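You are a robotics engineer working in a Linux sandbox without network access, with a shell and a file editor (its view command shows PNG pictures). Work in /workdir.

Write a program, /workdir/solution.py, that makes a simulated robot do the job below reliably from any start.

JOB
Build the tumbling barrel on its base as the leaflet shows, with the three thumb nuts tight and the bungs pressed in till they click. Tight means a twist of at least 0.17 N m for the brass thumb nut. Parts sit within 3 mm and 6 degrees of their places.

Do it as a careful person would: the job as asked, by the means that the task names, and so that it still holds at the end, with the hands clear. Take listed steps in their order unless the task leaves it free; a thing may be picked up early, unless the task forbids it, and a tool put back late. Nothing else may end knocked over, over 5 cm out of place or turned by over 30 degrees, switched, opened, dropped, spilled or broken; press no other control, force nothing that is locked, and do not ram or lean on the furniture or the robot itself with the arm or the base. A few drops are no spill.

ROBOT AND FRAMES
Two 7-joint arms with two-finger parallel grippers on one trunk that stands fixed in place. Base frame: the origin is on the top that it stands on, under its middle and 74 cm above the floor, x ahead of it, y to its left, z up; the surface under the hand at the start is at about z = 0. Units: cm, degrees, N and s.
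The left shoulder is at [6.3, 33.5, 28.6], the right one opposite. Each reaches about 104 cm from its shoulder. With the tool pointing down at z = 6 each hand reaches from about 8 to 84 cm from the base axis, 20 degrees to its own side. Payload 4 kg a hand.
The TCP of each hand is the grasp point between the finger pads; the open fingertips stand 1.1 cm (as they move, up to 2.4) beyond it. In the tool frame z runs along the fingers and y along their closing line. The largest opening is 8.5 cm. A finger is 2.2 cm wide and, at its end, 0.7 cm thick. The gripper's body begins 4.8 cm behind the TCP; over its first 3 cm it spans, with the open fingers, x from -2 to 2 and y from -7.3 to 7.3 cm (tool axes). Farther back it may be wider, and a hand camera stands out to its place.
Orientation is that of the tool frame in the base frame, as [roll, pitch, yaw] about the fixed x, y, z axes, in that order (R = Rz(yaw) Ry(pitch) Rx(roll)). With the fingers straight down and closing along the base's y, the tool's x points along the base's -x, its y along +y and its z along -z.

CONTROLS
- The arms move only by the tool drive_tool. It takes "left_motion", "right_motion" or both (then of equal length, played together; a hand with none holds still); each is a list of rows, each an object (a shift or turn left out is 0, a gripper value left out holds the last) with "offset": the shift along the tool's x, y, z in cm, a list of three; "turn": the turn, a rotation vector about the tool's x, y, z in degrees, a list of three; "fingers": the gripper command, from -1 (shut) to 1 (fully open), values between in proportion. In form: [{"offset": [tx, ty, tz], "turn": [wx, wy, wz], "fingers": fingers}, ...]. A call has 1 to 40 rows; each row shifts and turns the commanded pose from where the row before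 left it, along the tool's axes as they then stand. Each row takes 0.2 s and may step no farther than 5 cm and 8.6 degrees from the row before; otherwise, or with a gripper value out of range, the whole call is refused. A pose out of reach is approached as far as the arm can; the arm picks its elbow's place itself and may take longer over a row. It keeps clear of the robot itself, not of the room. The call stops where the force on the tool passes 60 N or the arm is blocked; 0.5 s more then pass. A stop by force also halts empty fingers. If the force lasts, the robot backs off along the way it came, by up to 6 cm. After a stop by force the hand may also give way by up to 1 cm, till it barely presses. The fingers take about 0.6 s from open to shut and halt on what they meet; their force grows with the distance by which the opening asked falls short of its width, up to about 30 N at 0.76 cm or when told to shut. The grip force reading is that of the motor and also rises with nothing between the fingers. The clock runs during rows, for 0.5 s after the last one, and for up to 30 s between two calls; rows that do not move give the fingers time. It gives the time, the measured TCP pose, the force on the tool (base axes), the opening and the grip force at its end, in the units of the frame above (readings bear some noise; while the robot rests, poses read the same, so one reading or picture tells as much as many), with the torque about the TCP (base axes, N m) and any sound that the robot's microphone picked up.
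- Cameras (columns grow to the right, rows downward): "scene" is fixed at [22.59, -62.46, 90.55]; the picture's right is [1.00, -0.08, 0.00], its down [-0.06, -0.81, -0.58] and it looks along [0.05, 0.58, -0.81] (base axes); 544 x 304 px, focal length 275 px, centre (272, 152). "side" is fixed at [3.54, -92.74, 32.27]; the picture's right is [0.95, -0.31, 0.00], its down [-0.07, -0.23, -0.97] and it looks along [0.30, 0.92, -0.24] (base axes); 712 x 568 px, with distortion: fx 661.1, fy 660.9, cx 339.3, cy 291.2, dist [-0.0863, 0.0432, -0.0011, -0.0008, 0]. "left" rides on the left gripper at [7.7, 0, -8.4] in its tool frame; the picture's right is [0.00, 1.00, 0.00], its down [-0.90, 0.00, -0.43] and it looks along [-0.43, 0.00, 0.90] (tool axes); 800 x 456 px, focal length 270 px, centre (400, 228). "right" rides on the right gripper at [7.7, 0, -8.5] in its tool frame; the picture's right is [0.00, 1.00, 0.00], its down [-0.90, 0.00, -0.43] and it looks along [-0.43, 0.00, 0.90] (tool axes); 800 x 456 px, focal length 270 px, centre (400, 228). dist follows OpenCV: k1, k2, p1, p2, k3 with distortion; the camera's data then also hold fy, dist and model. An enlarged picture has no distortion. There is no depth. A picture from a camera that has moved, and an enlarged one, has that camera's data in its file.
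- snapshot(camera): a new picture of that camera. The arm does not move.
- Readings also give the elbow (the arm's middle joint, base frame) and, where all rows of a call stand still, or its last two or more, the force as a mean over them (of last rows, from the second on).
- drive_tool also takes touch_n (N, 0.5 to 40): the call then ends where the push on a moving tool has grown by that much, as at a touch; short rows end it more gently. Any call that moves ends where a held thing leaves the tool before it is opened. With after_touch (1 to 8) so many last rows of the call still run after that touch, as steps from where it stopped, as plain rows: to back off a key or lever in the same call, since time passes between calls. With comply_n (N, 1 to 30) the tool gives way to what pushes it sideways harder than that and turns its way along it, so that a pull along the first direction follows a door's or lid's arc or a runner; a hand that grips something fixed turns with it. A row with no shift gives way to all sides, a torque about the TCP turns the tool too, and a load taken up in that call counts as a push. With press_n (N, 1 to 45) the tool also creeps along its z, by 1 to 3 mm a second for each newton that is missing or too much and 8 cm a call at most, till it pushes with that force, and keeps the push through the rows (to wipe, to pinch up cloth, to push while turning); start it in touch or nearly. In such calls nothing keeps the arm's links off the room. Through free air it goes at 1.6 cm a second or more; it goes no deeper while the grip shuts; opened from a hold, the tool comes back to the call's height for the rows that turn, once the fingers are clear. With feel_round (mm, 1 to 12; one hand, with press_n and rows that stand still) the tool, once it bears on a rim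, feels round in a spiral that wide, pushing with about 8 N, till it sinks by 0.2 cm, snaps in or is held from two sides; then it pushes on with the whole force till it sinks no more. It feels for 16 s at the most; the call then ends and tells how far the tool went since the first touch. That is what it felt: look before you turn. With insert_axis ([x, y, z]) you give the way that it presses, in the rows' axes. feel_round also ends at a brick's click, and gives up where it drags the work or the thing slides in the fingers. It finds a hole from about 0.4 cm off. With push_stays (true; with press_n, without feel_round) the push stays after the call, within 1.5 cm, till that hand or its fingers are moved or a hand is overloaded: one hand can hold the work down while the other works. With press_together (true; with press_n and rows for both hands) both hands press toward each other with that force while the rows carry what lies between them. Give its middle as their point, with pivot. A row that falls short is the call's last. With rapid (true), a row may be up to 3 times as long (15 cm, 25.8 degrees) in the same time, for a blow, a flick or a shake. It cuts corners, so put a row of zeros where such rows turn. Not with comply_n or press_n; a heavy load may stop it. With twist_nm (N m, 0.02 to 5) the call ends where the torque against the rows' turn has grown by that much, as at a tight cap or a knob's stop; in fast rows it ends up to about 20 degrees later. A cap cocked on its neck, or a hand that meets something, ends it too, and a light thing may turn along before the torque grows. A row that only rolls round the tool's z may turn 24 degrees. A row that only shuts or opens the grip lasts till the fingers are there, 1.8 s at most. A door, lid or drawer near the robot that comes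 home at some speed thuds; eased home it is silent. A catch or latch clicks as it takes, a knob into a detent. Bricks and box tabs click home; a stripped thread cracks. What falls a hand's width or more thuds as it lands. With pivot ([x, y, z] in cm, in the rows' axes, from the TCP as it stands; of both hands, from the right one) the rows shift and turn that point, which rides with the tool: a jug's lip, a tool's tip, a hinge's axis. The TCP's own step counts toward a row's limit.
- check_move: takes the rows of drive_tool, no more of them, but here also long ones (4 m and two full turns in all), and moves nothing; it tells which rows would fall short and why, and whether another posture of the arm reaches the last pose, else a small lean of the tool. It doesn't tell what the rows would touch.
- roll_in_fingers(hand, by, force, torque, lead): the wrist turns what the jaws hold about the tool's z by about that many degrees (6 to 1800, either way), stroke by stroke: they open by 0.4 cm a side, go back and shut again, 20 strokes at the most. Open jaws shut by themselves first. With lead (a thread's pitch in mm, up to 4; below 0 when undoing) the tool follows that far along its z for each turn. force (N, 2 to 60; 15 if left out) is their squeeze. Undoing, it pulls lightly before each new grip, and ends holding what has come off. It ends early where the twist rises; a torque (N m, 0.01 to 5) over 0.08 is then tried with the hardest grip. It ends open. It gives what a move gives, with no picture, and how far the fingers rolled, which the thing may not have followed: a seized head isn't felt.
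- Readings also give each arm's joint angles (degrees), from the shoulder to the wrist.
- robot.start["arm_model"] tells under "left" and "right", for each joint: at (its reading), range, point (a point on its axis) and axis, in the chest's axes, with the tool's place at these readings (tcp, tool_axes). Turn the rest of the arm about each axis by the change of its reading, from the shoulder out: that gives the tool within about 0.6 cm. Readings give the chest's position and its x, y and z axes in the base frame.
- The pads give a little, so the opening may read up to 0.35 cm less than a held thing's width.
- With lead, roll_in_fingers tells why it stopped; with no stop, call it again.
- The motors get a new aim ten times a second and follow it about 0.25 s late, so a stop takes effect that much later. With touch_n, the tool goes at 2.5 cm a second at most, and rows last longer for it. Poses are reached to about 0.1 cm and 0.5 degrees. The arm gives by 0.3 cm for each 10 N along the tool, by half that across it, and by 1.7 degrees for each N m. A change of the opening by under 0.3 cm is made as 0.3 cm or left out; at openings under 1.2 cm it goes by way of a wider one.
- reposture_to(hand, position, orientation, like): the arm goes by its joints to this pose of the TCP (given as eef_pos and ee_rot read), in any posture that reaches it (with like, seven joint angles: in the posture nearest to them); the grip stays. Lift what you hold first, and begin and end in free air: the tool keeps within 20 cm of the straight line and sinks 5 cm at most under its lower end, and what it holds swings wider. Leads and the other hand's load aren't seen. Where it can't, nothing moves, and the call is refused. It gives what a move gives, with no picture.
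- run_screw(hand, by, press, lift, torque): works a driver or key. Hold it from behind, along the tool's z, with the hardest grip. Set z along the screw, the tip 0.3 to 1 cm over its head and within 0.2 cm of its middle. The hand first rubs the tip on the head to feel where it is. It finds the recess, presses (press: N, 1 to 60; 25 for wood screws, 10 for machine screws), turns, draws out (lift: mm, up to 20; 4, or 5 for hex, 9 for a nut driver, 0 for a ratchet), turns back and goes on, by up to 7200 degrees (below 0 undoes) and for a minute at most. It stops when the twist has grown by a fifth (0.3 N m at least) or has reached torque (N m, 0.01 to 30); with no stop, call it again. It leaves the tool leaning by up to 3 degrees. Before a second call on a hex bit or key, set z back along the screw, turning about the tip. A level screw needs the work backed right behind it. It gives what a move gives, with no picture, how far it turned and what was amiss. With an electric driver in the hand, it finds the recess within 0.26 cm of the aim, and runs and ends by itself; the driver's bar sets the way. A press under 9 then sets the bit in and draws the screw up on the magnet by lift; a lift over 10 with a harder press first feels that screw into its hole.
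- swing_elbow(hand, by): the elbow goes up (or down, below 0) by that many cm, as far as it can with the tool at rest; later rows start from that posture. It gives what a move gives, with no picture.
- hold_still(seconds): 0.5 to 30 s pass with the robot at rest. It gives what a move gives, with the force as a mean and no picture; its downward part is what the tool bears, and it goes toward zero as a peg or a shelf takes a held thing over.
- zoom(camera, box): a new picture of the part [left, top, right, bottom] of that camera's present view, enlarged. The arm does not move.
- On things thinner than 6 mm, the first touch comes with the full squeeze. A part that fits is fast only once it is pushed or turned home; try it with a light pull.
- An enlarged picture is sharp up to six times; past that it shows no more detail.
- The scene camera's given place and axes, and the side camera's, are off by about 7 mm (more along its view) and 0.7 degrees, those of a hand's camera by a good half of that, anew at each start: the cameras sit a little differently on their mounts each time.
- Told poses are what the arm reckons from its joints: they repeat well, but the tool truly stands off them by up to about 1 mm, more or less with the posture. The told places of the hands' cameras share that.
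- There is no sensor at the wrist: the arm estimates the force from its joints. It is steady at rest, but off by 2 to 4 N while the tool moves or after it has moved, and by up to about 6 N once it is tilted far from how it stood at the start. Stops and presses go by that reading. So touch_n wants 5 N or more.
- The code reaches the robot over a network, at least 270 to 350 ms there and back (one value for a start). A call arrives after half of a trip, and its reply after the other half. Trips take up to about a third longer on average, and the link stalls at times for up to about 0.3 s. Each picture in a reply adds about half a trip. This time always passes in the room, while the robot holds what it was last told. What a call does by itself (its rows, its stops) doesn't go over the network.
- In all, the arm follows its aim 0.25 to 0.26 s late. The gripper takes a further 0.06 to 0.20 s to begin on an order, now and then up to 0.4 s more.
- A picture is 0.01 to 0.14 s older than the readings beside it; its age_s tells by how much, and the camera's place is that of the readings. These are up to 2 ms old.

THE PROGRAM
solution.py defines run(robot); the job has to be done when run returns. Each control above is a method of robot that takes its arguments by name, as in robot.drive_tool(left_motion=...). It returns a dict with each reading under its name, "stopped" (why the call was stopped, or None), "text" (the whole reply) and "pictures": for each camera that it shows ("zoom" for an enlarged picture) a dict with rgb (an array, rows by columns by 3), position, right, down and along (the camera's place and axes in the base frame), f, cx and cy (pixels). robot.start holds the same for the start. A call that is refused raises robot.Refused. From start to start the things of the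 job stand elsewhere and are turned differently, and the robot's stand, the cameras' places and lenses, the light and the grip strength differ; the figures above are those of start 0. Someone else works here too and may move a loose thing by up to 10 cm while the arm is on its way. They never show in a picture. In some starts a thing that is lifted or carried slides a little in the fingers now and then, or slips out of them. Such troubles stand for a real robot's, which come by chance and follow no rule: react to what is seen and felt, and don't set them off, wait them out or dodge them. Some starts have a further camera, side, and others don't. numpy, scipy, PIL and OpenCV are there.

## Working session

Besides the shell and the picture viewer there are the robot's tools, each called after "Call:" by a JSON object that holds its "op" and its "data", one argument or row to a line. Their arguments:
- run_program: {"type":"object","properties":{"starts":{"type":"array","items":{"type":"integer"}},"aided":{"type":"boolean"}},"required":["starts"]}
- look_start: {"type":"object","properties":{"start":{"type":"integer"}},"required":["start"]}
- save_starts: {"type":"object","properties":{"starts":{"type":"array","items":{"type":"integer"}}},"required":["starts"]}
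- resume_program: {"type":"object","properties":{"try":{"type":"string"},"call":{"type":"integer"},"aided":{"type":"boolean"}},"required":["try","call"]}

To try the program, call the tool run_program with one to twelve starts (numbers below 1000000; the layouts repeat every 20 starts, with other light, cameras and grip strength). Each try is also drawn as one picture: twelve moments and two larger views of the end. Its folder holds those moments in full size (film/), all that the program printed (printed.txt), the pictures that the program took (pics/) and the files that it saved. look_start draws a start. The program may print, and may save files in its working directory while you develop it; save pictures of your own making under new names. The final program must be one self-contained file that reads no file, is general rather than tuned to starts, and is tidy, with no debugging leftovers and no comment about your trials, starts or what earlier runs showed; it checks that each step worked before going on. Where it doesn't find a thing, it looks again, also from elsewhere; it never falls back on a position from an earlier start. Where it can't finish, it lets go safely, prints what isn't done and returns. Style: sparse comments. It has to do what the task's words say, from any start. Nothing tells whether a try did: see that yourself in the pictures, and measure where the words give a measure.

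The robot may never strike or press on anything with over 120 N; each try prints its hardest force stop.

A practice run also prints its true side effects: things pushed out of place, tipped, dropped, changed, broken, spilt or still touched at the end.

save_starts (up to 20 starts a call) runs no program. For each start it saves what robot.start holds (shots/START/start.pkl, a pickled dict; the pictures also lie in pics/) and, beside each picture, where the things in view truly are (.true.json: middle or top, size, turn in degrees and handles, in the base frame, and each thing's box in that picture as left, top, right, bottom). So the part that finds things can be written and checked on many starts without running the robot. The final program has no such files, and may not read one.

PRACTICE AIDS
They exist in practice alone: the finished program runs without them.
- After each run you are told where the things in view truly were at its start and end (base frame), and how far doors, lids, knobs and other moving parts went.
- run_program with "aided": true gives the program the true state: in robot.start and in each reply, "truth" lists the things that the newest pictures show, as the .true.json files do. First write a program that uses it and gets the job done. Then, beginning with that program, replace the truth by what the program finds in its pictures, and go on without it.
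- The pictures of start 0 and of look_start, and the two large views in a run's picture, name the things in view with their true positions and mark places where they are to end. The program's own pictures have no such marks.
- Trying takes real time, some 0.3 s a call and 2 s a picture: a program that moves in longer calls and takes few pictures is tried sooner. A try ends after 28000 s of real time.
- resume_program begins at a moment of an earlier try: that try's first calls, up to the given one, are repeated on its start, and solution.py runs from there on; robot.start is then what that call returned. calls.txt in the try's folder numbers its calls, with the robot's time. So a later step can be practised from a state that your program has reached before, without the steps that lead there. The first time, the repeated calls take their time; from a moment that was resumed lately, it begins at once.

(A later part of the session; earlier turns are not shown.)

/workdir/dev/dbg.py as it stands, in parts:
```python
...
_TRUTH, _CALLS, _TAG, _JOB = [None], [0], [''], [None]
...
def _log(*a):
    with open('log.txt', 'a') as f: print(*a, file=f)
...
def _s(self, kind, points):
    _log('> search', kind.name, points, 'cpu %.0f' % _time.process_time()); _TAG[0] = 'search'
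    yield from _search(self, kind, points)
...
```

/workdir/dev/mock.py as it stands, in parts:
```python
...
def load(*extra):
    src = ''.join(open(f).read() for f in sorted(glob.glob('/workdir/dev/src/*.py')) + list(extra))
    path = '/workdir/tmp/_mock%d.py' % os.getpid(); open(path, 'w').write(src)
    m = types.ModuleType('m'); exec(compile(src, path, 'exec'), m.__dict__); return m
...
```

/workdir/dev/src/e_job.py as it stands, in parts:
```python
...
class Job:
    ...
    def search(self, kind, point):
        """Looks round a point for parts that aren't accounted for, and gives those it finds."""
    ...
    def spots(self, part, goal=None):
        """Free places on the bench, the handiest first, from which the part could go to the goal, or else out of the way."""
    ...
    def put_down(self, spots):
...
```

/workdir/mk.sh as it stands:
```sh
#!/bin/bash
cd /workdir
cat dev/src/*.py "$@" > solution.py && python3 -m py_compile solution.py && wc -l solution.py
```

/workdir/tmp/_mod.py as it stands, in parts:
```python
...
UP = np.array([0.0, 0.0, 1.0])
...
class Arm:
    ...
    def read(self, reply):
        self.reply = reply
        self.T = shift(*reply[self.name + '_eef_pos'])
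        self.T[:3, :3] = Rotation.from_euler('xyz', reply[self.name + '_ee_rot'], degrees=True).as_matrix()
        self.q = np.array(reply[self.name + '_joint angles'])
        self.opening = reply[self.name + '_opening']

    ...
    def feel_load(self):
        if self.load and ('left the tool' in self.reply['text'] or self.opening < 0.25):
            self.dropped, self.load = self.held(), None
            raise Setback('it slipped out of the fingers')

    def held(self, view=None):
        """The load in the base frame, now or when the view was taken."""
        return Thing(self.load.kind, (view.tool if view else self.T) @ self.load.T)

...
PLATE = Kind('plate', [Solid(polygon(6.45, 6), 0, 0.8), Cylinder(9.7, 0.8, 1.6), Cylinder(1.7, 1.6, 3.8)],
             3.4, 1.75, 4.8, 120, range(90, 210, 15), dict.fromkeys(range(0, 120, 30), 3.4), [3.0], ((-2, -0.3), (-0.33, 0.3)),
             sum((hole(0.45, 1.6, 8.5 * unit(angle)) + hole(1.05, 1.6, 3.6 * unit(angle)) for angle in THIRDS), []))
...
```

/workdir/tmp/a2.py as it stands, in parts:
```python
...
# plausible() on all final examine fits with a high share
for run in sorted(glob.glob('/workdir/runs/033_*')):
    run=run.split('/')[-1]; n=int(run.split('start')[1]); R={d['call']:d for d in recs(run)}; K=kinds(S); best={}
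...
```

```bash
cd /workdir && ls runs/031_start72 runs/031_start72/pics | head -30; cat runs/031_start72/printed.txt | cut -c1-170; tail -5 runs/031_start72/calls.txt | cut -c1-200; grep -n "take stave" -A12 runs/030_start72/log.txt | tail -40 | cut -c1-230
```

```text
runs/031_start72:
calls.txt
film
film.png
pics
printed.txt
solution.py

runs/031_start72/pics:
310_zoom.json
310_zoom.png
320_left.json
320_left.png
331_left.json
331_left.png
343_left.json
343_left.png
354_left.json
354_left.png
start [59.88 30.68  1.97] [-179.7, 13.8, -31.7] F [-0.4, -0.9, -1.7] 7.79 0.0  
near [59.88 30.68  1.97] [-179.7, 13.8, -31.7] F [-0.4, -0.9, -1.7] 7.29 0.1  
press 10 [60.04 30.66  1.8 ] [180.0, 13.1, -32.0] F [-0.3, 0.6, 10.2] 7.13 4.1  
 shut [60.1  30.62  2.01] [-180.0, 13.3, -31.8] F [-1.1, 0.5, 10.5] 6.6 28.5  
  lift [60.09 30.6   2.27] [-179.7, 13.2, -31.7] F [2.7, -0.8, 5.2] 6.37 28.0  
  lift [60.1  30.61  2.75] [-179.7, 13.2, -31.8] F [2.4, -1.0, 5.2] 5.87 25.0  
  lift [60.12 30.67  3.41] [-179.8, 13.2, -31.9] F [1.7, 0.8, 0.3] 0.0 21.9 stopped in row 2 (left hand): the held thing left the tool;  
  lift [60.12 30.67  3.85] [-179.8, 13.2, -31.9] F [-0.1, 0.5, -1.2] 0.0 21.8  
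  open [60.12 30.68  3.83] [-179.8, 13.2, -31.9] F [-0.1, 0.5, -1.1] 7.85 0.0  
  back [60.18 30.69  2.28] [-179.4, 13.2, -31.7] F [-0.9, 1.1, 4.7] 7.89 1.2  
near [60.29 30.75  2.45] [-179.0, 13.0, -31.4] F [-0.3, 2.8, 7.6] 7.39 3.7  
press 20 [60.51 30.61  1.65] [179.8, 12.4, -31.8] F [-2.6, 1.1, 20.4] 7.85 9.7  
 shut [60.39 30.03  2.71] [179.3, 12.2, -32.4] F [0.0, -1.3, 3.5] 0.0 24.4 stopped in row 1 (left hand): the held thing left the tool;  
  lift [60.45 29.96  3.11] [179.3, 12.2, -32.4] F [1.0, 0.4, 0.5] 0.0 24.6  
  lift [60.47 29.97  3.57] [179.3, 12.2, -32.4] F [2.1, 0.2, -0.9] 0.0 23.9  
  lift [60.4  30.    4.03] [179.3, 12.2, -32.4] F [0.8, -1.6, -1.3] 0.0 23.8  
  lift [60.38 29.99  4.51] [179.3, 12.2, -32.4] F [-0.2, -0.4, -1.6] 0.0 23.8  
  open [60.37 30.    4.56] [179.3, 12.2, -32.4] F [0.1, -1.1, -1.9] 7.75 0.1  
  back [60.52 30.04  2.36] [179.7, 12.2, -32.2] F [-1.9, 3.1, 6.5] 7.85 2.4  
near [60.62 30.12  2.46] [-179.8, 12.0, -31.8] F [-1.3, 3.2, 7.4] 7.42 2.4  
press 35 [60.59 29.19  0.54] [179.0, 11.3, -32.9] F [-12.6, -6.7, 33.7] 8.55 12.6  
 shut [60.59 29.19  0.53] [179.0, 11.3, -32.9] F [-13.5, -6.6, 36.0] 8.55 13.0  
  lift [60.74 29.45  0.08] [179.6, 11.6, -32.6] F [-2.7, -4.9, 15.7] 8.61 8.7  
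  lift [60.74 29.46  0.21] [179.5, 11.8, -32.7] F [0.5, -4.8, 7.7] 8.48 6.8  
  lift [60.77 29.56  1.05] [179.5, 11.3, -32.6] F [-1.6, 1.4, 6.6] 7.29 4.1 stopped in row 2 (left hand): the held thing left the tool;  
  lift [61.13 29.48  2.61] [179.6, 10.2, -32.7] F [1.2, 2.1, 10.4] 1.68 21.1 stopped in row 2 (left hand): the held thing left the tool;  
  open [61.01 29.03  2.68] [179.5, 10.6, -32.8] F [-1.3, -0.9, -0.1] 7.75 0.1  
  back [61.31 29.61  1.93] [-179.6, 10.4, -32.2] F [2.5, 2.8, 12.5] 8.09 7.1  
near [61.04 29.12  1.74] [179.1, 10.4, -32.9] F [1.5, -0.9, 9.4] 7.59 3.1  
press 20 [61.02 29.13  1.59] [178.5, 10.4, -33.1] F [-3.9, 0.8, 20.9] 7.79 8.7  
 shut [60.98 28.88  1.84] [178.0, 10.3, -33.3] F [-4.8, -1.2, 20.6] 7.0 6.6  
  lift [60.99 28.91  1.89] [178.5, 10.5, -33.0] F [-1.6, -1.2, 12.4] 6.93 4.2  
  lift [60.91 29.05  1.97] [179.1, 10.7, -32.7] F [0.2, -0.8, 5.2] 6.8 1.6  
  lift [60.74 29.2   2.19] [179.2, 10.9, -32.7] F [-0.2, 0.6, 1.3] 6.73 0.2  
  lift [60.79 29.3   2.78] [179.4, 10.8, -32.5] F [1.2, 1.5, 1.7] 6.57 1.0  
  wait [60.78 29.29  2.78] [179.5, 10.8, -32.6] F [1.8, 1.8, 1.9] 6.57 1.5  
  open [60.78 29.29  2.78] [179.5, 10.8, -32.6] F [1.8, 1.7, 1.9] 6.57 1.5  
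  back [60.93 29.52  2.56] [-179.6, 10.7, -32.1] F [-1.6, 4.6, 12.0] 6.73 4.3  
310 613.5 s snapshot
311 619.6 s hold_still
312 620.6 s drive_tool
313 622.4 s drive_tool
314 625.6 s drive_tool
453-> examine stave [54.91 35.94  0.4 ] yaw -120.2 lean 89.4 cpu 53
454-  #315 644 l drive 7  [59.15 33.38 12.96] [-179.7    0.1  -59.9] F [ 0.8  0.2 -0.3] op 8.48 q [-12  41 -20  83  16  58  48]  
455-  #317 648 l drive 18  [59.19 33.41 12.92] [179.8  -0.1  59.9] F [ 1.3  0.1 -0.2] op 8.48 q [  6  40  11  84  -8  57 -53]  
456-    best [316, 318] examine stave 0.63 [0.3  0.63] [54.19 34.81  0.23] yaw -119.7 lean 88.1 moved [-0.71 -1.14 -0.17] ERR [ 0.04 -0.07 -0.01] tilt 90
457-  -> examine True cpu 54
458-> restage stave [54.19 34.81  0.23] yaw -119.7 lean 88.1 [ 39.33 -14.92   0.8 ] yaw -149.9 lean 0.0 cpu 54
459:> take stave [54.19 34.81  0.23] yaw -119.7 lean 88.1 left [ 0.01 -1.54  8.92] yaw -90.0 lean 105.0   cpu 54
460-  #320 655 l drive 14  [61.82 30.47  5.81] [-179.7  -13.2  150.3] F [0.3 1.4 0.4] op 7.79 q [  20   60   34   64  -23   75 -140]  
461:    fit [321] take stave 0.54 [54.18 34.92  0.22] yaw -120.0 lean 88.2 moved [-0.02  0.12 -0.01] ERR [ 0.01  0.02 -0.02] tilt 90
462-  #322 658 l drive 9 {'touch_n': 10} [61.84 30.45  2.02] [-179.6  -13.2  150.2] F [-0.1 -0.9 -3.2] op 7.79 q [  20   63   33   65  -24   71 -139]  
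463:    fit [323] take stave 0.54 [54.1  34.85  0.22] yaw -119.5 lean 88.2 moved [-0.08 -0.08 -0.  ] ERR [-0.05 -0.02 -0.03] tilt 90
464-  #324 661 l drive 1  [61.94 30.46  2.5 ] [-179.5  -12.6  149.7] F [ 1.  -0.4  3.4] op 6.11 q [  20   62   33   66  -24   71 -139]  
465-  #325 662 l drive 1  [61.95 30.43  2.49] [-179.2  -12.6  149.7] F [ 0.   0.8 -0.3] op 7.75 q [  20   62   33   66  -25   71 -139]  
466-!!! take Setback the grip failed
467-!!! restage Setback the grip failed
468-  #326 664 l drive 2  [61.83 30.46  4.07] [-179.3  -13.1  149.7] F [ 1.4 -0.7 -1.9] op 7.75 q [  20   61   34   65  -24   73 -139]  
469-  #327 665 l drive 4  [61.84 30.4  22.01] [-179.4  -13.   149.7] F [ 1.5 -1.1 -1.5] op 7.75 q [  19   50   36   52  -20   95 -141]  
470-> examine stave [54.1  34.85  0.22] yaw -119.5 lean 88.2 cpu 55
471-  #328 670 l drive 14  [58.34 32.3  12.88] [-179.9   -0.2   60. ] F [0.7 0.7 0. ] op 8.48 q [  8  39  12  86  -9  56 -54]  
472-  #330 675 l drive 18  [58.39 32.33 12.91] [-179.9    0.1  -60.2] F [-0.9  2.  -0.6] op 8.48 q [-10  40 -19  85  15  57  48]  
473-    best [329, 331] examine stave 0.60 [0.6  0.54] [54.57 34.73  0.33] yaw -115.9 lean 89.5 moved [ 0.48 -0.11  0.11] ERR [ 0.07 -0.05 -0.03] tilt 90
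474-  -> examine True cpu 56
475-> restage stave [54.57 34.73  0.33] yaw -115.9 lean 89.5 [ 39.33 -14.92   0.8 ] yaw -149.9 lean 0.0 cpu 56
476:> take stave [54.57 34.73  0.33] yaw -115.9 lean 89.5 left [-0.   -1.58  6.49] yaw 90.0 lean 60.0   cpu 57
477-  #333 684 l drive 30  [60.29 31.91  5.28] [179.7  30.2 154.1] F [-0.3 -0.8  0.6] op 7.75 q [-27  45 -28 114 -80  -2 -63]  
478:    fit [334] take stave 0.52 [54.56 34.7   0.34] yaw -115.8 lean 89.4 moved [-0.01 -0.03  0.02] ERR [ 0.06 -0.07 -0.  ] tilt 90
479-  #335 686 l drive 8 {'touch_n': 10} [60.32 31.94  1.98] [-179.7   30.6  154.3] F [-0.4 -2.5 -0.2] op 7.75 q [-36  55 -42 114 -66 -14 -70]  
480:    fit [336] take stave 0.45 [54.65 34.81  0.36] yaw -116.4 lean 89.5 moved [0.09 0.11 0.02] ERR [ 0.13 -0.01  0.01] tilt 90
481-  #337 689 l drive 1  [60.43 32.05  2.38] [179.8  31.  154.3] F [-0.1  1.3  6.8] op 6.37 q [-36  55 -42 114 -65 -14 -71]  
482-  #338 691 l drive 1  [60.42 32.04  2.37] [179.7  31.1 154.2] F [-0.5 -0.5  0.8] op 7.75 q [-37  55 -43 114 -64 -15 -71]  
483-!!! take Setback the grip failed
484-!!! restage Setback the grip failed
485-  #339 692 l drive 2  [60.33 31.91  4.  ] [-180.    30.7  154.3] F [-1.1 -1.3  1.5] op 7.75 q [-34  50 -38 114 -72  -9 -67]  
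486-  #340 695 l drive 4  [60.29 31.94 21.96] [-180.    30.6  154.3] F [ 1.2 -0.7  1.4] op 7.75 q [   4   22   16  106  -44   35 -111]  
487-> examine stave [54.65 34.81  0.36] yaw -116.4 lean 89.5 cpu 57
488-  #341 699 l drive 15  [59.06 32.58 12.72] [-179.7   -0.2   60.1] F [ 0.9 -1.3  0.7] op 8.48 q [  5  40   7  84  -5  57 -56]  
489-  #343 704 l drive 18  [59.02 32.53 12.74] [-179.7   -0.1  -59.9] F [ 1.2  0.1 -1.8] op 8.48 q [-14  42 -25  84  19  58  44]  
490-    best [342, 344] examine stave 0.57 [0.57 0.56] [54.72 34.74  0.34] yaw -115.6 lean 89.6 moved [ 0.07 -0.07 -0.02] ERR [ 0.03 -0.12 -0.02] tilt 90
491-  -> examine True cpu 58
492-> restage stave [54.72 34.74  0.34] yaw -115.6 lean 89.6 [ 39.33 -14.92   0.8 ] yaw -149.9 lean 0.0 cpu 58
```

```bash
cd /workdir && cat > dev/drop.py <<'EOF'

_P = dict(axle=0.5, vane=0.35, stave=0.3, tube=0.35, plate=0.5, nut=0.25, bung=0.25)
_run2, _mount, _N = run, Job.mount, [0]
def _go_on(self, kind, place):
    _N[0] += 1
    try:
        _mount(self, kind, place)
    except Trouble as e:
        print('GAVE UP', kind.name, e); _log('GAVE UP', kind.name, e, [(t['centre'], t['tilt']) for t in _TRUTH[0] or [] if kind.name in t['name']])
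        if kind is PLATE: raise
        if self.arm.load:
            with suppress(Setback): self.put_down(self.spots(self.arm.held()))
Job.mount = _go_on
def run(robot):
    rng = np.random.default_rng(int(abs(robot.start['pictures']['scene']['position'][0]) * 1e4) + 1)
    f, seen = robot.drive_tool, set()
    def g(**kw):
        job = _JOB[0]
        key = 'left_motion' if 'left_motion' in kw else 'right_motion'
        rows = kw[key]
        if job and job.arm.load and len(kw) == 1 and len(rows) > 5 and _TAG[0] == 'insert' and _N[0] not in seen:
            seen.add(_N[0])
            if rng.random() < _P[job.arm.load.kind.name]:
                k = int(rng.integers(1, len(rows)))
                rows = rows[:k + 2] + [{} for _ in range(max(0, k + 2 - len(rows)))]
                rows[k]['fingers'] = float((job.arm.opening + 0.8) / 4.26 - 1)
                _log('DROPPED', job.arm.load.kind.name, 'row', k, 'of', len(kw[key]))
                f(**{key: rows})
                r = f(**{key: [{}, {}, {'fingers': -1}, {}, {}]})
                r['stopped'] = 'dropped'
                return r
        return f(**kw)
    robot.drive_tool = g
    _run2(robot)
EOF
cat > dev/rep.py <<'EOF'
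"""rep.py runglob: one line for each mount with a setback"""
import sys,glob,re
for run in sorted(glob.glob('/workdir/runs/'+sys.argv[1])):
    try: L=open(run+'/log.txt').read().split('===== mount ')
    except FileNotFoundError: continue
    print('##',run.split('/')[-1],open(run+'/printed.txt').read().strip().split('\n')[-1][:110])
    for i,m in enumerate(L[1:]):
        if '!!!' not in m and 'search' not in m: continue
        calls=re.findall(r'^  #(\d+)',m,re.M); ev=[]
        for l in m.split('\n'):
            if l.startswith('DROPPED'): e='DROP'
            elif l.startswith('!!!') and not l.startswith(('!!! mount','!!! restage')): e='!'+' '.join(l.split()[3:]).replace('it slipped out of the fingers','slip').replace('the ','').replace('it ','')
            elif l.startswith('> search'): e='S'
            elif l.startswith('> take'): w=re.search(r'take (\w+) (\[.*?\]) yaw \S+ lean (\S+)',l); e='T(%s%s,%.0f)'%('' if m.startswith(w[1]) else w[1],re.sub(r'\s+',',',re.sub(r'\.\d*','',w[2]).strip('[ ]')),float(w[3]))
            elif l.startswith('  -> examine False'): e='x'
            elif l.startswith('  -> restage False'): e='noplan'
            elif l.startswith('> put_down'): e='P'
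            elif l.startswith('GAVE UP'): e='GAVE-UP:'+l[8:70]
            else: continue
            if ev and ev[-1][0]==e: ev[-1][1]+=1
            else: ev.append([e,1])
        s=' '.join(e+('*%d'%n if n>1 else '') for e,n in ev)
        print(' ',i,m.split()[0],calls[0] if calls else '',calls[-1] if calls else '',s if len(s)<330 else s[:220]+' ... '+s[-110:])
EOF
./mk.sh dev/dbg.py dev/drop.py; python3 dev/rep.py '033_*'
```

```text
1690 solution.py
## 033_start101 The barrel is built.
  18 bung 490 540 T(39,-55,-0,0) !has moved x S T(39,-50,-0,0)
## 033_start102 The barrel is built.
## 033_start104 Stopped: a nut could not be mounted. Not mounted: nut, nut, bung, bung, bung.
  15 nut 365 1065 noplan*2 T(32,-58,-0,0) P noplan*2 T(bung31,-68,0,0) P noplan*2 T(44,-58,0,1) P noplan*2 T(19,-71,-0,0) P noplan S*5 noplan S*4 noplan S*5 noplan T(43,-71,-0,1) P noplan*2 T(bung59,-65,0,0) P noplan*2 T(bung51,-67,-0,0)  ... T(bung51,-55,-0,0) P noplan*2 T(bung51,-75,-0,0) P noplan*2 T(bung51,-55,-0,0) P noplan*2 T(bung51,-75,-0,0) P
## 033_start105 The barrel is built.
## 033_start109 The barrel is built.
## 033_start113 The barrel is built.
  15 nut 355 403 T(40,-10,-0,0) !has moved x S T(41,-17,-0,1)
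## 033_start116 The barrel is built.
## 033_start118 The barrel is built.
  13 plate 299 331 S T(14,-51,0,0)
  15 nut 362 432 T(12,-27,-0,0) P T(51,0,-0,1) !has moved x S T(57,7,-0,0)
```

Call:
{"op": "run_program", "data": {
  "starts": [120,121,123,125,127,129,132,136],
  "aided": true
}}

```text
start 120: the program ran to its end; ended at 2980 s after 1196 calls; force stops 0; side effects: none; picture: runs/034_start120/film.png
truly, at the start (base frame, cm): wooden stave middle [21.5, 18.0, 5.6], turned -90.0 degrees; wooden stave middle [25.5, 18.0, 5.6], turned -90.0 degrees; wooden stave middle [29.5, 18.0, 5.6], turned -90.0 degrees; wooden stave middle [33.5, 18.0, 5.6], turned -90.0 degrees; wooden stave middle [37.5, 18.0, 5.6], turned -90.0 degrees; wooden stave middle [41.5, 18.0, 5.6], turned -90.0 degrees; blue vane middle [21.5, 27.5, 5.5], turned -90.0 degrees; blue vane middle [26.0, 27.5, 5.5], turned -90.0 degrees; blue vane middle [30.5, 27.5, 5.5], turned -90.0 degrees; six-sided axle middle [39.0, 27.5, 7.6], turned -90.0 degrees; spacer tube middle [24.5, 34.4, 5.6], turned -90.0 degrees; spacer tube middle [31.5, 34.4, 5.6], turned -90.0 degrees; spacer tube middle [38.5, 34.4, 5.6], turned -90.0 degrees; green end plate middle [23.4, -25.3, 1.9], turned -86.0 degrees; brass thumb nut middle [54.3, -25.1, 0.8], turned 86.0 degrees; orange bung middle [43.5, -43.7, 1.2], turned 137.0 degrees
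truly, at the end (base frame, cm): wooden stave middle [40.5, -0.7, 5.8], turned -82.0 degrees; wooden stave middle [32.9, -6.7, 5.8], turned 158.0 degrees; wooden stave middle [29.4, -2.4, 5.8], turned 98.0 degrees; wooden stave middle [12.6, 25.5, 0.4], turned -148.0 degrees; wooden stave middle [31.5, 2.8, 5.8], turned 38.0 degrees; wooden stave middle [36.9, 3.7, 5.8], turned -21.0 degrees; blue vane middle [35.4, -4.7, 5.7], turned -82.0 degrees; blue vane middle [37.5, 0.4, 5.7], turned 38.0 degrees; blue vane middle [32.1, -0.2, 5.7], turned -22.0 degrees; six-sided axle middle [35.0, -1.6, 7.8], turned -112.0 degrees; spacer tube middle [33.7, 6.9, 5.8], turned -7.0 degrees; spacer tube middle [42.9, -4.7, 5.8], turned -126.0 degrees; spacer tube middle [28.3, -6.9, 5.8], turned 128.0 degrees; green end plate middle [35.0, -1.4, 11.9], turned -82.0 degrees; brass thumb nut middle [42.9, -4.7, 12.4], turned 113.0 degrees; orange bung middle [32.2, -3.7, 12.1], turned 177.0 degrees
axle: it slipped out of the fingers
stave: it slipped out of the fingers
stave: the grip failed
stave: the grip failed
stave: the grip failed
stave: it slipped out of the fingers
GAVE UP stave no stave is within reach
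tube: it slipped out of the fingers
plate: it slipped out of the fingers
nut: it does not sit in its place
nut: it slipped out of the fingers
nut: it slipped out of the fingers
nut: it slipped out of the fingers
nut: it slipped out of the fingers
nut: it slipped out of the fingers
nut: the arm was held up
nut: it slipped out of the fingers
nut: it slipped out of the fingers
nut: it slipped out of the fingers
nut: it slipped out of the fingers
nut: it slipped out of the fingers
nut: it slipped out of the fingers
nut: it slipped out of the fingers
GAVE UP nut a nut could not be mounted
bung: it slipped out of the fingers
bung: the fingers met something
bung: the fingers met something
bung: the fingers met something
bung: the base has moved
The barrel is built.

start 121: the program ran to its end; ended at 2313 s after 808 calls; force stops 0; side effects: none; picture: runs/034_start121/film.png
truly, at the start (base frame, cm): wooden stave middle [26.5, -12.0, 5.6], turned -90.0 degrees; wooden stave middle [30.5, -12.0, 5.6], turned -90.0 degrees; wooden stave middle [34.5, -12.0, 5.6], turned -90.0 degrees; wooden stave middle [38.5, -12.0, 5.6], turned -90.0 degrees; wooden stave middle [42.5, -12.0, 5.6], turned -90.0 degrees; wooden stave middle [46.5, -12.0, 5.6], turned -90.0 degrees; blue vane middle [26.5, -2.5, 5.5], turned -90.0 degrees; blue vane middle [31.0, -2.5, 5.5], turned -90.0 degrees; blue vane middle [35.5, -2.5, 5.5], turned -90.0 degrees; six-sided axle middle [44.0, -2.5, 7.6], turned -90.0 degrees; spacer tube middle [29.5, 4.4, 5.6], turned -90.0 degrees; spacer tube middle [36.5, 4.4, 5.6], turned -90.0 degrees; spacer tube middle [43.5, 4.4, 5.6], turned -90.0 degrees; green end plate middle [22.4, -56.4, 1.9], turned -65.0 degrees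; brass thumb nut middle [39.7, -68.5, 0.8], turned 93.0 degrees; orange bung middle [61.4, -57.0, 1.2], turned 146.0 degrees
truly, at the end (base frame, cm): wooden stave middle [39.3, -34.8, 5.8], turned -150.0 degrees; wooden stave middle [33.6, -34.8, 5.8], turned 150.0 degrees; wooden stave middle [30.9, -30.0, 5.8], turned 90.0 degrees; wooden stave middle [33.7, -25.2, 5.8], turned 30.0 degrees; wooden stave middle [39.3, -25.1, 5.8], turned -30.0 degrees; wooden stave middle [42.1, -30.0, 5.8], turned -90.0 degrees; blue vane middle [36.5, -33.2, 5.7], turned 90.0 degrees; blue vane middle [33.7, -28.4, 5.7], turned 150.0 degrees; blue vane middle [39.2, -28.4, 5.7], turned -150.0 degrees; six-sided axle middle [36.4, -30.0, 7.8], turned -120.0 degrees; spacer tube middle [43.8, -34.2, 5.8], turned 180.0 degrees; spacer tube middle [29.1, -34.3, 5.8], turned -105.0 degrees; spacer tube middle [36.5, -21.5, 5.8], turned -60.0 degrees; green end plate middle [36.5, -29.9, 11.9], turned -90.0 degrees; brass thumb nut middle [29.1, -34.3, 12.4], turned 109.0 degrees; orange bung middle [39.7, -31.8, 12.1], turned -153.0 degrees
stave: it slipped out of the fingers
plate: it slipped out of the fingers
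nut: it slipped out of the fingers
nut: it has moved
bung: it slipped out of the fingers
bung: it slipped out of the fingers
The barrel is built.

start 123: the program ran to its end; ended at 3418 s after 1119 calls; force stops 0; side effects: none; picture: runs/034_start123/film.png
truly, at the start (base frame, cm): wooden stave middle [21.5, 8.0, 5.6], turned -90.0 degrees; wooden stave middle [25.5, 8.0, 5.6], turned -90.0 degrees; wooden stave middle [29.5, 8.0, 5.6], turned -90.0 degrees; wooden stave middle [33.5, 8.0, 5.6], turned -90.0 degrees; wooden stave middle [37.5, 8.0, 5.6], turned -90.0 degrees; wooden stave middle [41.5, 8.0, 5.6], turned -90.0 degrees; blue vane middle [21.5, 17.5, 5.5], turned -90.0 degrees; blue vane middle [26.0, 17.5, 5.5], turned -90.0 degrees; blue vane middle [30.5, 17.5, 5.5], turned -90.0 degrees; six-sided axle middle [39.0, 17.5, 7.6], turned -90.0 degrees; spacer tube middle [24.5, 24.4, 5.6], turned -90.0 degrees; spacer tube middle [31.5, 24.4, 5.6], turned -90.0 degrees; spacer tube middle [38.5, 24.4, 5.6], turned -90.0 degrees; green end plate middle [22.9, -33.0, 1.9], turned -98.0 degrees; brass thumb nut middle [39.6, -32.8, 0.9], turned -135.0 degrees; orange bung middle [44.7, -13.0, 1.2], turned -123.0 degrees
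truly, at the end (base frame, cm): wooden stave middle [19.6, -11.4, 0.9], turned 162.0 degrees; wooden stave middle [25.9, -10.0, 5.8], turned 89.0 degrees; wooden stave middle [28.7, -5.2, 5.8], turned 29.0 degrees; wooden stave middle [34.3, -5.3, 5.8], turned -31.0 degrees; wooden stave middle [37.1, -10.1, 5.8], turned -91.0 degrees; wooden stave middle [44.7, -6.0, 0.4], turned 180.0 degrees; blue vane middle [31.5, -13.3, 5.7], turned 89.0 degrees; blue vane middle [28.8, -8.5, 5.7], turned -31.0 degrees; blue vane middle [34.3, -8.5, 5.7], turned -151.0 degrees; six-sided axle middle [31.5, -10.1, 7.8], turned -61.0 degrees; spacer tube middle [24.1, -14.3, 5.8], turned -135.0 degrees; spacer tube middle [31.6, -1.7, 5.8], turned -105.0 degrees; spacer tube middle [29.6, 1.8, 0.7], turned 84.0 degrees; green end plate middle [31.6, -10.1, 11.9], turned -90.0 degrees; brass thumb nut middle [31.6, -1.6, 12.4], turned -64.0 degrees; orange bung middle [50.6, -38.1, 1.1], turned 9.0 degrees
axle: it slipped out of the fingers
stave: it slipped out of the fingers
stave: it slipped out of the fingers
GAVE UP stave no stave is within reach
GAVE UP stave no stave is within reach
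tube: it slipped out of the fingers
GAVE UP tube no tube is within reach
bung: it slipped out of the fingers
GAVE UP bung a bung could not be mounted
The barrel is built.

start 125: the program ran to its end; ended at 6301 s after 2218 calls; force stops 0; side effects: none; picture: runs/034_start125/film.png
truly, at the start (base frame, cm): wooden stave middle [26.5, 18.0, 5.6], turned -90.0 degrees; wooden stave middle [30.5, 18.0, 5.6], turned -90.0 degrees; wooden stave middle [34.5, 18.0, 5.6], turned -90.0 degrees; wooden stave middle [38.5, 18.0, 5.6], turned -90.0 degrees; wooden stave middle [42.5, 18.0, 5.6], turned -90.0 degrees; wooden stave middle [46.5, 18.0, 5.6], turned -90.0 degrees; blue vane middle [26.5, 27.5, 5.5], turned -90.0 degrees; blue vane middle [31.0, 27.5, 5.5], turned -90.0 degrees; blue vane middle [35.5, 27.5, 5.5], turned -90.0 degrees; six-sided axle middle [44.0, 27.5, 7.6], turned -90.0 degrees; spacer tube middle [29.5, 34.4, 5.6], turned -90.0 degrees; spacer tube middle [36.5, 34.4, 5.6], turned -90.0 degrees; spacer tube middle [43.5, 34.4, 5.6], turned -90.0 degrees; green end plate middle [27.0, -23.6, 1.9], turned 176.0 degrees; orange bung middle [49.7, 1.0, 1.2], turned -91.0 degrees; brass thumb nut middle [53.8, -35.3, 0.8], turned -7.0 degrees
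truly, at the end (base frame, cm): wooden stave middle [39.2, -5.1, 5.8], turned 29.0 degrees; wooden stave middle [33.5, -5.0, 5.8], turned 149.0 degrees; wooden stave middle [30.9, 0.0, 5.8], turned 89.0 degrees; wooden stave middle [33.7, 4.7, 5.8], turned 29.0 degrees; wooden stave middle [39.3, 4.6, 5.8], turned -31.0 degrees; wooden stave middle [42.0, -0.2, 5.8], turned 89.0 degrees; blue vane middle [39.2, 1.4, 5.7], turned -151.0 degrees; blue vane middle [36.4, -3.4, 5.7], turned -91.0 degrees; blue vane middle [33.7, 1.5, 5.7], turned -31.0 degrees; six-sided axle middle [36.4, -0.2, 7.8], turned 179.0 degrees; spacer tube middle [20.8, -2.3, 0.7], turned -48.0 degrees; spacer tube middle [29.0, -4.4, 5.8], turned 134.0 degrees; spacer tube middle [36.6, 8.3, 5.8], turned 179.0 degrees; green end plate middle [36.5, -0.2, 11.9], turned -91.0 degrees; brass thumb nut middle [36.6, 8.3, 12.4], turned -156.0 degrees; orange bung middle [49.7, 1.0, 1.2], turned -91.0 degrees
vane: it slipped out of the fingers
vane: it slipped out of the fingers
stave: it slipped out of the fingers
stave: it slipped out of the fingers
tube: it slipped out of the fingers
GAVE UP tube no tube is to be found
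plate: it slipped out of the fingers
bung: it slipped out of the fingers
bung: it slipped out of the fingers
GAVE UP bung a bung could not be mounted
GAVE UP bung a bung could not be mounted
The barrel is built.

start 127: the program ran to its end; ended at 1869 s after 591 calls; force stops 0; side effects: none; picture: runs/034_start127/film.png
truly, at the start (base frame, cm): wooden stave middle [26.5, -2.0, 5.6], turned -90.0 degrees; wooden stave middle [30.5, -2.0, 5.6], turned -90.0 degrees; wooden stave middle [34.5, -2.0, 5.6], turned -90.0 degrees; wooden stave middle [38.5, -2.0, 5.6], turned -90.0 degrees; wooden stave middle [42.5, -2.0, 5.6], turned -90.0 degrees; wooden stave middle [46.5, -2.0, 5.6], turned -90.0 degrees; blue vane middle [26.5, 7.5, 5.5], turned -90.0 degrees; blue vane middle [31.0, 7.5, 5.5], turned -90.0 degrees; blue vane middle [35.5, 7.5, 5.5], turned -90.0 degrees; six-sided axle middle [44.0, 7.5, 7.6], turned -90.0 degrees; spacer tube middle [29.5, 14.4, 5.6], turned -90.0 degrees; spacer tube middle [36.5, 14.4, 5.6], turned -90.0 degrees; spacer tube middle [43.5, 14.4, 5.6], turned -90.0 degrees; green end plate middle [25.6, -44.6, 1.9], turned -10.0 degrees; brass thumb nut middle [53.2, -53.4, 0.8], turned -54.0 degrees; orange bung middle [49.3, -31.0, 1.4], turned 0.0 degrees
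truly, at the end (base frame, cm): wooden stave middle [39.1, -25.0, 5.8], turned -150.0 degrees; wooden stave middle [33.6, -25.0, 5.8], turned 150.0 degrees; wooden stave middle [30.8, -20.1, 5.8], turned 89.0 degrees; wooden stave middle [33.6, -15.3, 5.8], turned 29.0 degrees; wooden stave middle [39.2, -15.3, 5.8], turned -30.0 degrees; wooden stave middle [42.0, -20.2, 5.8], turned -91.0 degrees; blue vane middle [36.4, -23.4, 5.7], turned -90.0 degrees; blue vane middle [33.6, -18.5, 5.7], turned -30.0 degrees; blue vane middle [39.2, -18.6, 5.7], turned 30.0 degrees; six-sided axle middle [36.4, -20.2, 7.8], turned -120.0 degrees; spacer tube middle [43.7, -24.4, 5.8], turned -180.0 degrees; spacer tube middle [29.1, -24.3, 5.8], turned -121.0 degrees; spacer tube middle [36.5, -11.6, 5.8], turned -45.0 degrees; green end plate middle [36.4, -20.2, 11.9], turned 29.0 degrees; brass thumb nut middle [29.0, -24.3, 12.4], turned -1.0 degrees; orange bung middle [36.5, -16.6, 12.1], turned -132.0 degrees
stave: it slipped out of the fingers
stave: it slipped out of the fingers
The barrel is built.

start 129: the program ran to its end; ended at 3178 s after 1041 calls; force stops 0; side effects: none; picture: runs/034_start129/film.png
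truly, at the start (base frame, cm): wooden stave middle [21.5, -7.0, 5.6], turned -90.0 degrees; wooden stave middle [25.5, -7.0, 5.6], turned -90.0 degrees; wooden stave middle [29.5, -7.0, 5.6], turned -90.0 degrees; wooden stave middle [33.5, -7.0, 5.6], turned -90.0 degrees; wooden stave middle [37.5, -7.0, 5.6], turned -90.0 degrees; wooden stave middle [41.5, -7.0, 5.6], turned -90.0 degrees; blue vane middle [21.5, 2.5, 5.5], turned -90.0 degrees; blue vane middle [26.0, 2.5, 5.5], turned -90.0 degrees; blue vane middle [30.5, 2.5, 5.5], turned -90.0 degrees; six-sided axle middle [39.0, 2.5, 7.6], turned -90.0 degrees; spacer tube middle [24.5, 9.4, 5.6], turned -90.0 degrees; spacer tube middle [31.5, 9.4, 5.6], turned -90.0 degrees; spacer tube middle [38.5, 9.4, 5.6], turned -90.0 degrees; green end plate middle [15.6, -52.0, 1.9], turned 63.0 degrees; brass thumb nut middle [35.6, -47.7, 0.8], turned 175.0 degrees; orange bung middle [58.1, -60.5, 1.2], turned 1.0 degrees
truly, at the end (base frame, cm): wooden stave middle [34.2, -29.7, 5.8], turned -149.0 degrees; wooden stave middle [28.7, -29.8, 5.8], turned 150.0 degrees; wooden stave middle [25.9, -25.0, 5.8], turned 91.0 degrees; wooden stave middle [28.6, -20.1, 5.8], turned 30.0 degrees; wooden stave middle [34.3, -20.0, 5.8], turned -30.0 degrees; wooden stave middle [37.0, -24.9, 5.8], turned -90.0 degrees; blue vane middle [28.7, -23.3, 5.7], turned 151.0 degrees; blue vane middle [31.5, -28.1, 5.7], turned -89.0 degrees; blue vane middle [34.3, -23.2, 5.7], turned 31.0 degrees; six-sided axle middle [31.5, -24.9, 7.8], turned -119.0 degrees; spacer tube middle [24.1, -29.2, 5.8], turned -120.0 degrees; spacer tube middle [28.1, -17.2, 5.8], turned -106.0 degrees; spacer tube middle [31.4, -16.3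, 5.8], turned -45.0 degrees; green end plate middle [31.5, -24.9, 11.9], turned 150.0 degrees; brass thumb nut middle [31.4, -16.4, 12.4], turned -24.0 degrees; orange bung middle [31.5, -21.3, 12.1], turned 173.0 degrees
vane: it slipped out of the fingers
stave: it slipped out of the fingers
tube: it slipped out of the fingers
GAVE UP tube no tube is to be found
nut: it slipped out of the fingers
The barrel is built.

start 132: the program ran to its end; ended at 21573 s after 8228 calls; force stops 4, the hardest at 91 N; side effects: none; picture: runs/034_start132/film.png
truly, at the start (base frame, cm): wooden stave middle [26.5, 8.0, 5.6], turned -90.0 degrees; wooden stave middle [30.5, 8.0, 5.6], turned -90.0 degrees; wooden stave middle [34.5, 8.0, 5.6], turned -90.0 degrees; wooden stave middle [38.5, 8.0, 5.6], turned -90.0 degrees; wooden stave middle [42.5, 8.0, 5.6], turned -90.0 degrees; wooden stave middle [46.5, 8.0, 5.6], turned -90.0 degrees; blue vane middle [26.5, 17.5, 5.5], turned -90.0 degrees; blue vane middle [31.0, 17.5, 5.5], turned -90.0 degrees; blue vane middle [35.5, 17.5, 5.5], turned -90.0 degrees; six-sided axle middle [44.0, 17.5, 7.6], turned -90.0 degrees; spacer tube middle [29.5, 24.4, 5.6], turned -90.0 degrees; spacer tube middle [36.5, 24.4, 5.6], turned -90.0 degrees; spacer tube middle [43.5, 24.4, 5.6], turned -90.0 degrees; green end plate middle [26.1, -37.1, 1.9], turned 79.0 degrees; brass thumb nut middle [20.1, -13.3, 0.8], turned 63.0 degrees; orange bung middle [47.2, -34.3, 1.6], turned -156.0 degrees
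truly, at the end (base frame, cm): wooden stave middle [37.9, -0.5, 4.8], turned 162.0 degrees; wooden stave middle [37.9, -3.1, 5.8], turned -24.0 degrees; wooden stave middle [39.5, 3.9, 2.6], turned -100.0 degrees; wooden stave middle [53.2, -29.8, 2.3], turned -72.0 degrees; wooden stave middle [17.9, -1.7, 0.4], turned -31.0 degrees; wooden stave middle [62.6, -26.5, 1.6], turned 108.0 degrees; blue vane middle [68.2, -43.8, 1.0], turned -47.0 degrees; blue vane middle [32.8, -6.6, 5.7], turned -24.0 degrees; blue vane middle [43.2, -7.8, 2.4], turned 68.0 degrees; six-sided axle middle [35.7, -7.9, 7.8], turned -114.0 degrees; spacer tube middle [28.8, -12.8, 5.8], turned 21.0 degrees; spacer tube middle [66.0, -37.5, 1.6], turned -59.0 degrees; spacer tube middle [34.8, 0.6, 5.8], turned -85.0 degrees; green end plate middle [35.7, -7.9, 11.9], turned 155.0 degrees; brass thumb nut middle [32.1, -2.6, 12.4], turned 49.0 degrees; orange bung middle [30.4, -17.3, 1.5], turned 67.0 degrees
vane: it slipped out of the fingers
vane: it does not go in
vane: it does not go in
vane: it does not go in
vane: it does not go in
vane: it does not go in
vane: it does not go in
vane: it does not go in
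vane: it does not go in
vane: it does not go in
vane: the fingers met something
vane: the arm was held up
vane: the arm was held up
vane: the arm was held up
vane: the arm was held up
GAVE UP vane a vane could not be mounted
vane: the arm was held up
GAVE UP vane no vane is within reach
stave: the arm was held up
stave: it slipped out of the fingers
stave: the arm was held up
stave: it does not go in
stave: it does not go in
stave: it does not go in
stave: it does not go in
stave: it does not go in
stave: it does not go in
stave: it does not go in
stave: it does not go in
stave: it does not go in
stave: it does not go in
stave: it does not go in
GAVE UP stave a stave could not be mounted
stave: it slipped out of the fingers
stave: the arm was held up
stave: it slipped out of the fingers
stave: it slipped out of the fingers
stave: the arm was held up
stave: it has moved
stave: it has moved
stave: the arm was held up
GAVE UP stave no stave is within reach
GAVE UP stave no stave is within reach
GAVE UP stave no stave is within reach
GAVE UP stave no stave is within reach
tube: it slipped out of the fingers
tube: it slipped out of the fingers
tube: it has moved
tube: it has moved
tube: it has moved
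tube: it has moved
tube: it has moved
tube: it has moved
tube: the fingers met something
tube: the fingers met something
tube: the fingers met something
tube: the fingers met something
tube: the fingers met something
tube: the fingers met something
tube: the fingers met something
tube: the fingers met something
tube: the fingers met something
tube: the fingers met something
tube: the fingers met something
tube: the fingers met something
tube: the fingers met something
tube: the fingers met something
tube: the fingers met something
GAVE UP tube a tube could not be mounted
plate: it slipped out of the fingers
plate: it slipped out of the fingers
nut: it slipped out of the fingers
GAVE UP nut no nut is to be found
GAVE UP nut no nut is to be found
GAVE UP nut no nut is to be found
bung: it has moved
GAVE UP bung no bung is within reach
GAVE UP bung no bung is within reach
The barrel is built.

start 136: the program ran to its end; ended at 6267 s after 1390 calls; force stops 0; side effects: none; picture: runs/034_start136/film.png
truly, at the start (base frame, cm): wooden stave middle [16.5, 8.0, 5.6], turned -90.0 degrees; wooden stave middle [20.5, 8.0, 5.6], turned -90.0 degrees; wooden stave middle [24.5, 8.0, 5.6], turned -90.0 degrees; wooden stave middle [28.5, 8.0, 5.6], turned -90.0 degrees; wooden stave middle [32.5, 8.0, 5.6], turned -90.0 degrees; wooden stave middle [36.5, 8.0, 5.6], turned -90.0 degrees; blue vane middle [16.5, 17.5, 5.5], turned -90.0 degrees; blue vane middle [21.0, 17.5, 5.5], turned -90.0 degrees; blue vane middle [25.5, 17.5, 5.5], turned -90.0 degrees; six-sided axle middle [34.0, 17.5, 7.6], turned -90.0 degrees; spacer tube middle [19.5, 24.4, 5.6], turned -90.0 degrees; spacer tube middle [26.5, 24.4, 5.6], turned -90.0 degrees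; spacer tube middle [33.5, 24.4, 5.6], turned -90.0 degrees; green end plate middle [21.6, -31.3, 1.9], turned -90.0 degrees; brass thumb nut middle [14.2, -51.1, 0.8], turned 116.0 degrees; orange bung middle [39.7, -20.3, 1.2], turned 79.0 degrees
truly, at the end (base frame, cm): wooden stave middle [29.3, -14.8, 5.8], turned -150.0 degrees; wooden stave middle [23.7, -14.9, 5.8], turned 150.0 degrees; wooden stave middle [20.9, -10.0, 5.8], turned 90.0 degrees; wooden stave middle [23.7, -5.2, 5.8], turned 30.0 degrees; wooden stave middle [29.3, -5.2, 5.8], turned -30.0 degrees; wooden stave middle [32.1, -10.0, 5.8], turned -90.0 degrees; blue vane middle [26.5, -13.2, 5.7], turned 90.0 degrees; blue vane middle [23.7, -8.4, 5.7], turned -30.0 degrees; blue vane middle [29.3, -8.4, 5.7], turned -150.0 degrees; six-sided axle middle [26.5, -10.0, 7.8], turned -120.0 degrees; spacer tube middle [19.2, -14.3, 5.8], turned 165.0 degrees; spacer tube middle [26.5, -1.5, 5.8], turned 0.0 degrees; spacer tube middle [33.9, -14.3, 5.8], turned -121.0 degrees; green end plate middle [26.4, -10.1, 11.9], turned -90.0 degrees; brass thumb nut middle [14.2, -51.1, 0.8], turned 116.0 degrees; orange bung middle [26.4, -6.5, 12.1], turned 67.0 degrees
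axle: it slipped out of the fingers
vane: it slipped out of the fingers
stave: it slipped out of the fingers
nut: there is no clear way
nut: there is no clear way
nut: there is no clear way
nut: there is no clear way
nut: there is no clear way
nut: there is no clear way
nut: there is no clear way
nut: there is no clear way
nut: there is no clear way
nut: there is no clear way
nut: there is no clear way
nut: there is no clear way
nut: there is no clear way
nut: there is no clear way
nut: there is no clear way
nut: there is no clear way
nut: there is no clear way
nut: there is no clear way
nut: there is no clear way
nut: there is no clear way
nut: there is no clear way
nut: there is no clear way
nut: there is no clear way
nut: there is no clear way
GAVE UP nut a nut could not be mounted
nut: there is no clear way
nut: there is no clear way
nut: there is no clear way
nut: there is no clear way
nut: there is no clear way
nut: there is no clear way
nut: there is no clear way
nut: there is no clear way
nut: there is no clear way
nut: there is no clear way
nut: there is no clear way
nut: there is no clear way
nut: there is no clear way
nut: there is no clear way
nut: there is no clear way
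nut: there is no clear way
nut: there is no clear way
nut: there is no clear way
nut: there is no clear way
nut: there is no clear way
nut: there is no clear way
nut: there is no clear way
nut: there is no clear way
nut: there is no clear way
GAVE UP nut a nut could not be mounted
nut: there is no clear way
nut: there is no clear way
nut: there is no clear way
nut: there is no clear way
nut: there is no clear way
nut: there is no clear way
nut: there is no clear way
nut: there is no clear way
nut: there is no clear way
nut: there is no clear way
nut: there is no clear way
nut: there is no clear way
nut: there is no clear way
nut: there is no clear way
nut: there is no clear way
nut: there is no clear way
nut: there is no clear way
nut: there is no clear way
nut: there is no clear way
nut: there is no clear way
nut: there is no clear way
nut: there is no clear way
nut: there is no clear way
nut: there is no clear way
GAVE UP nut a nut could not be mounted
The barrel is built.
```

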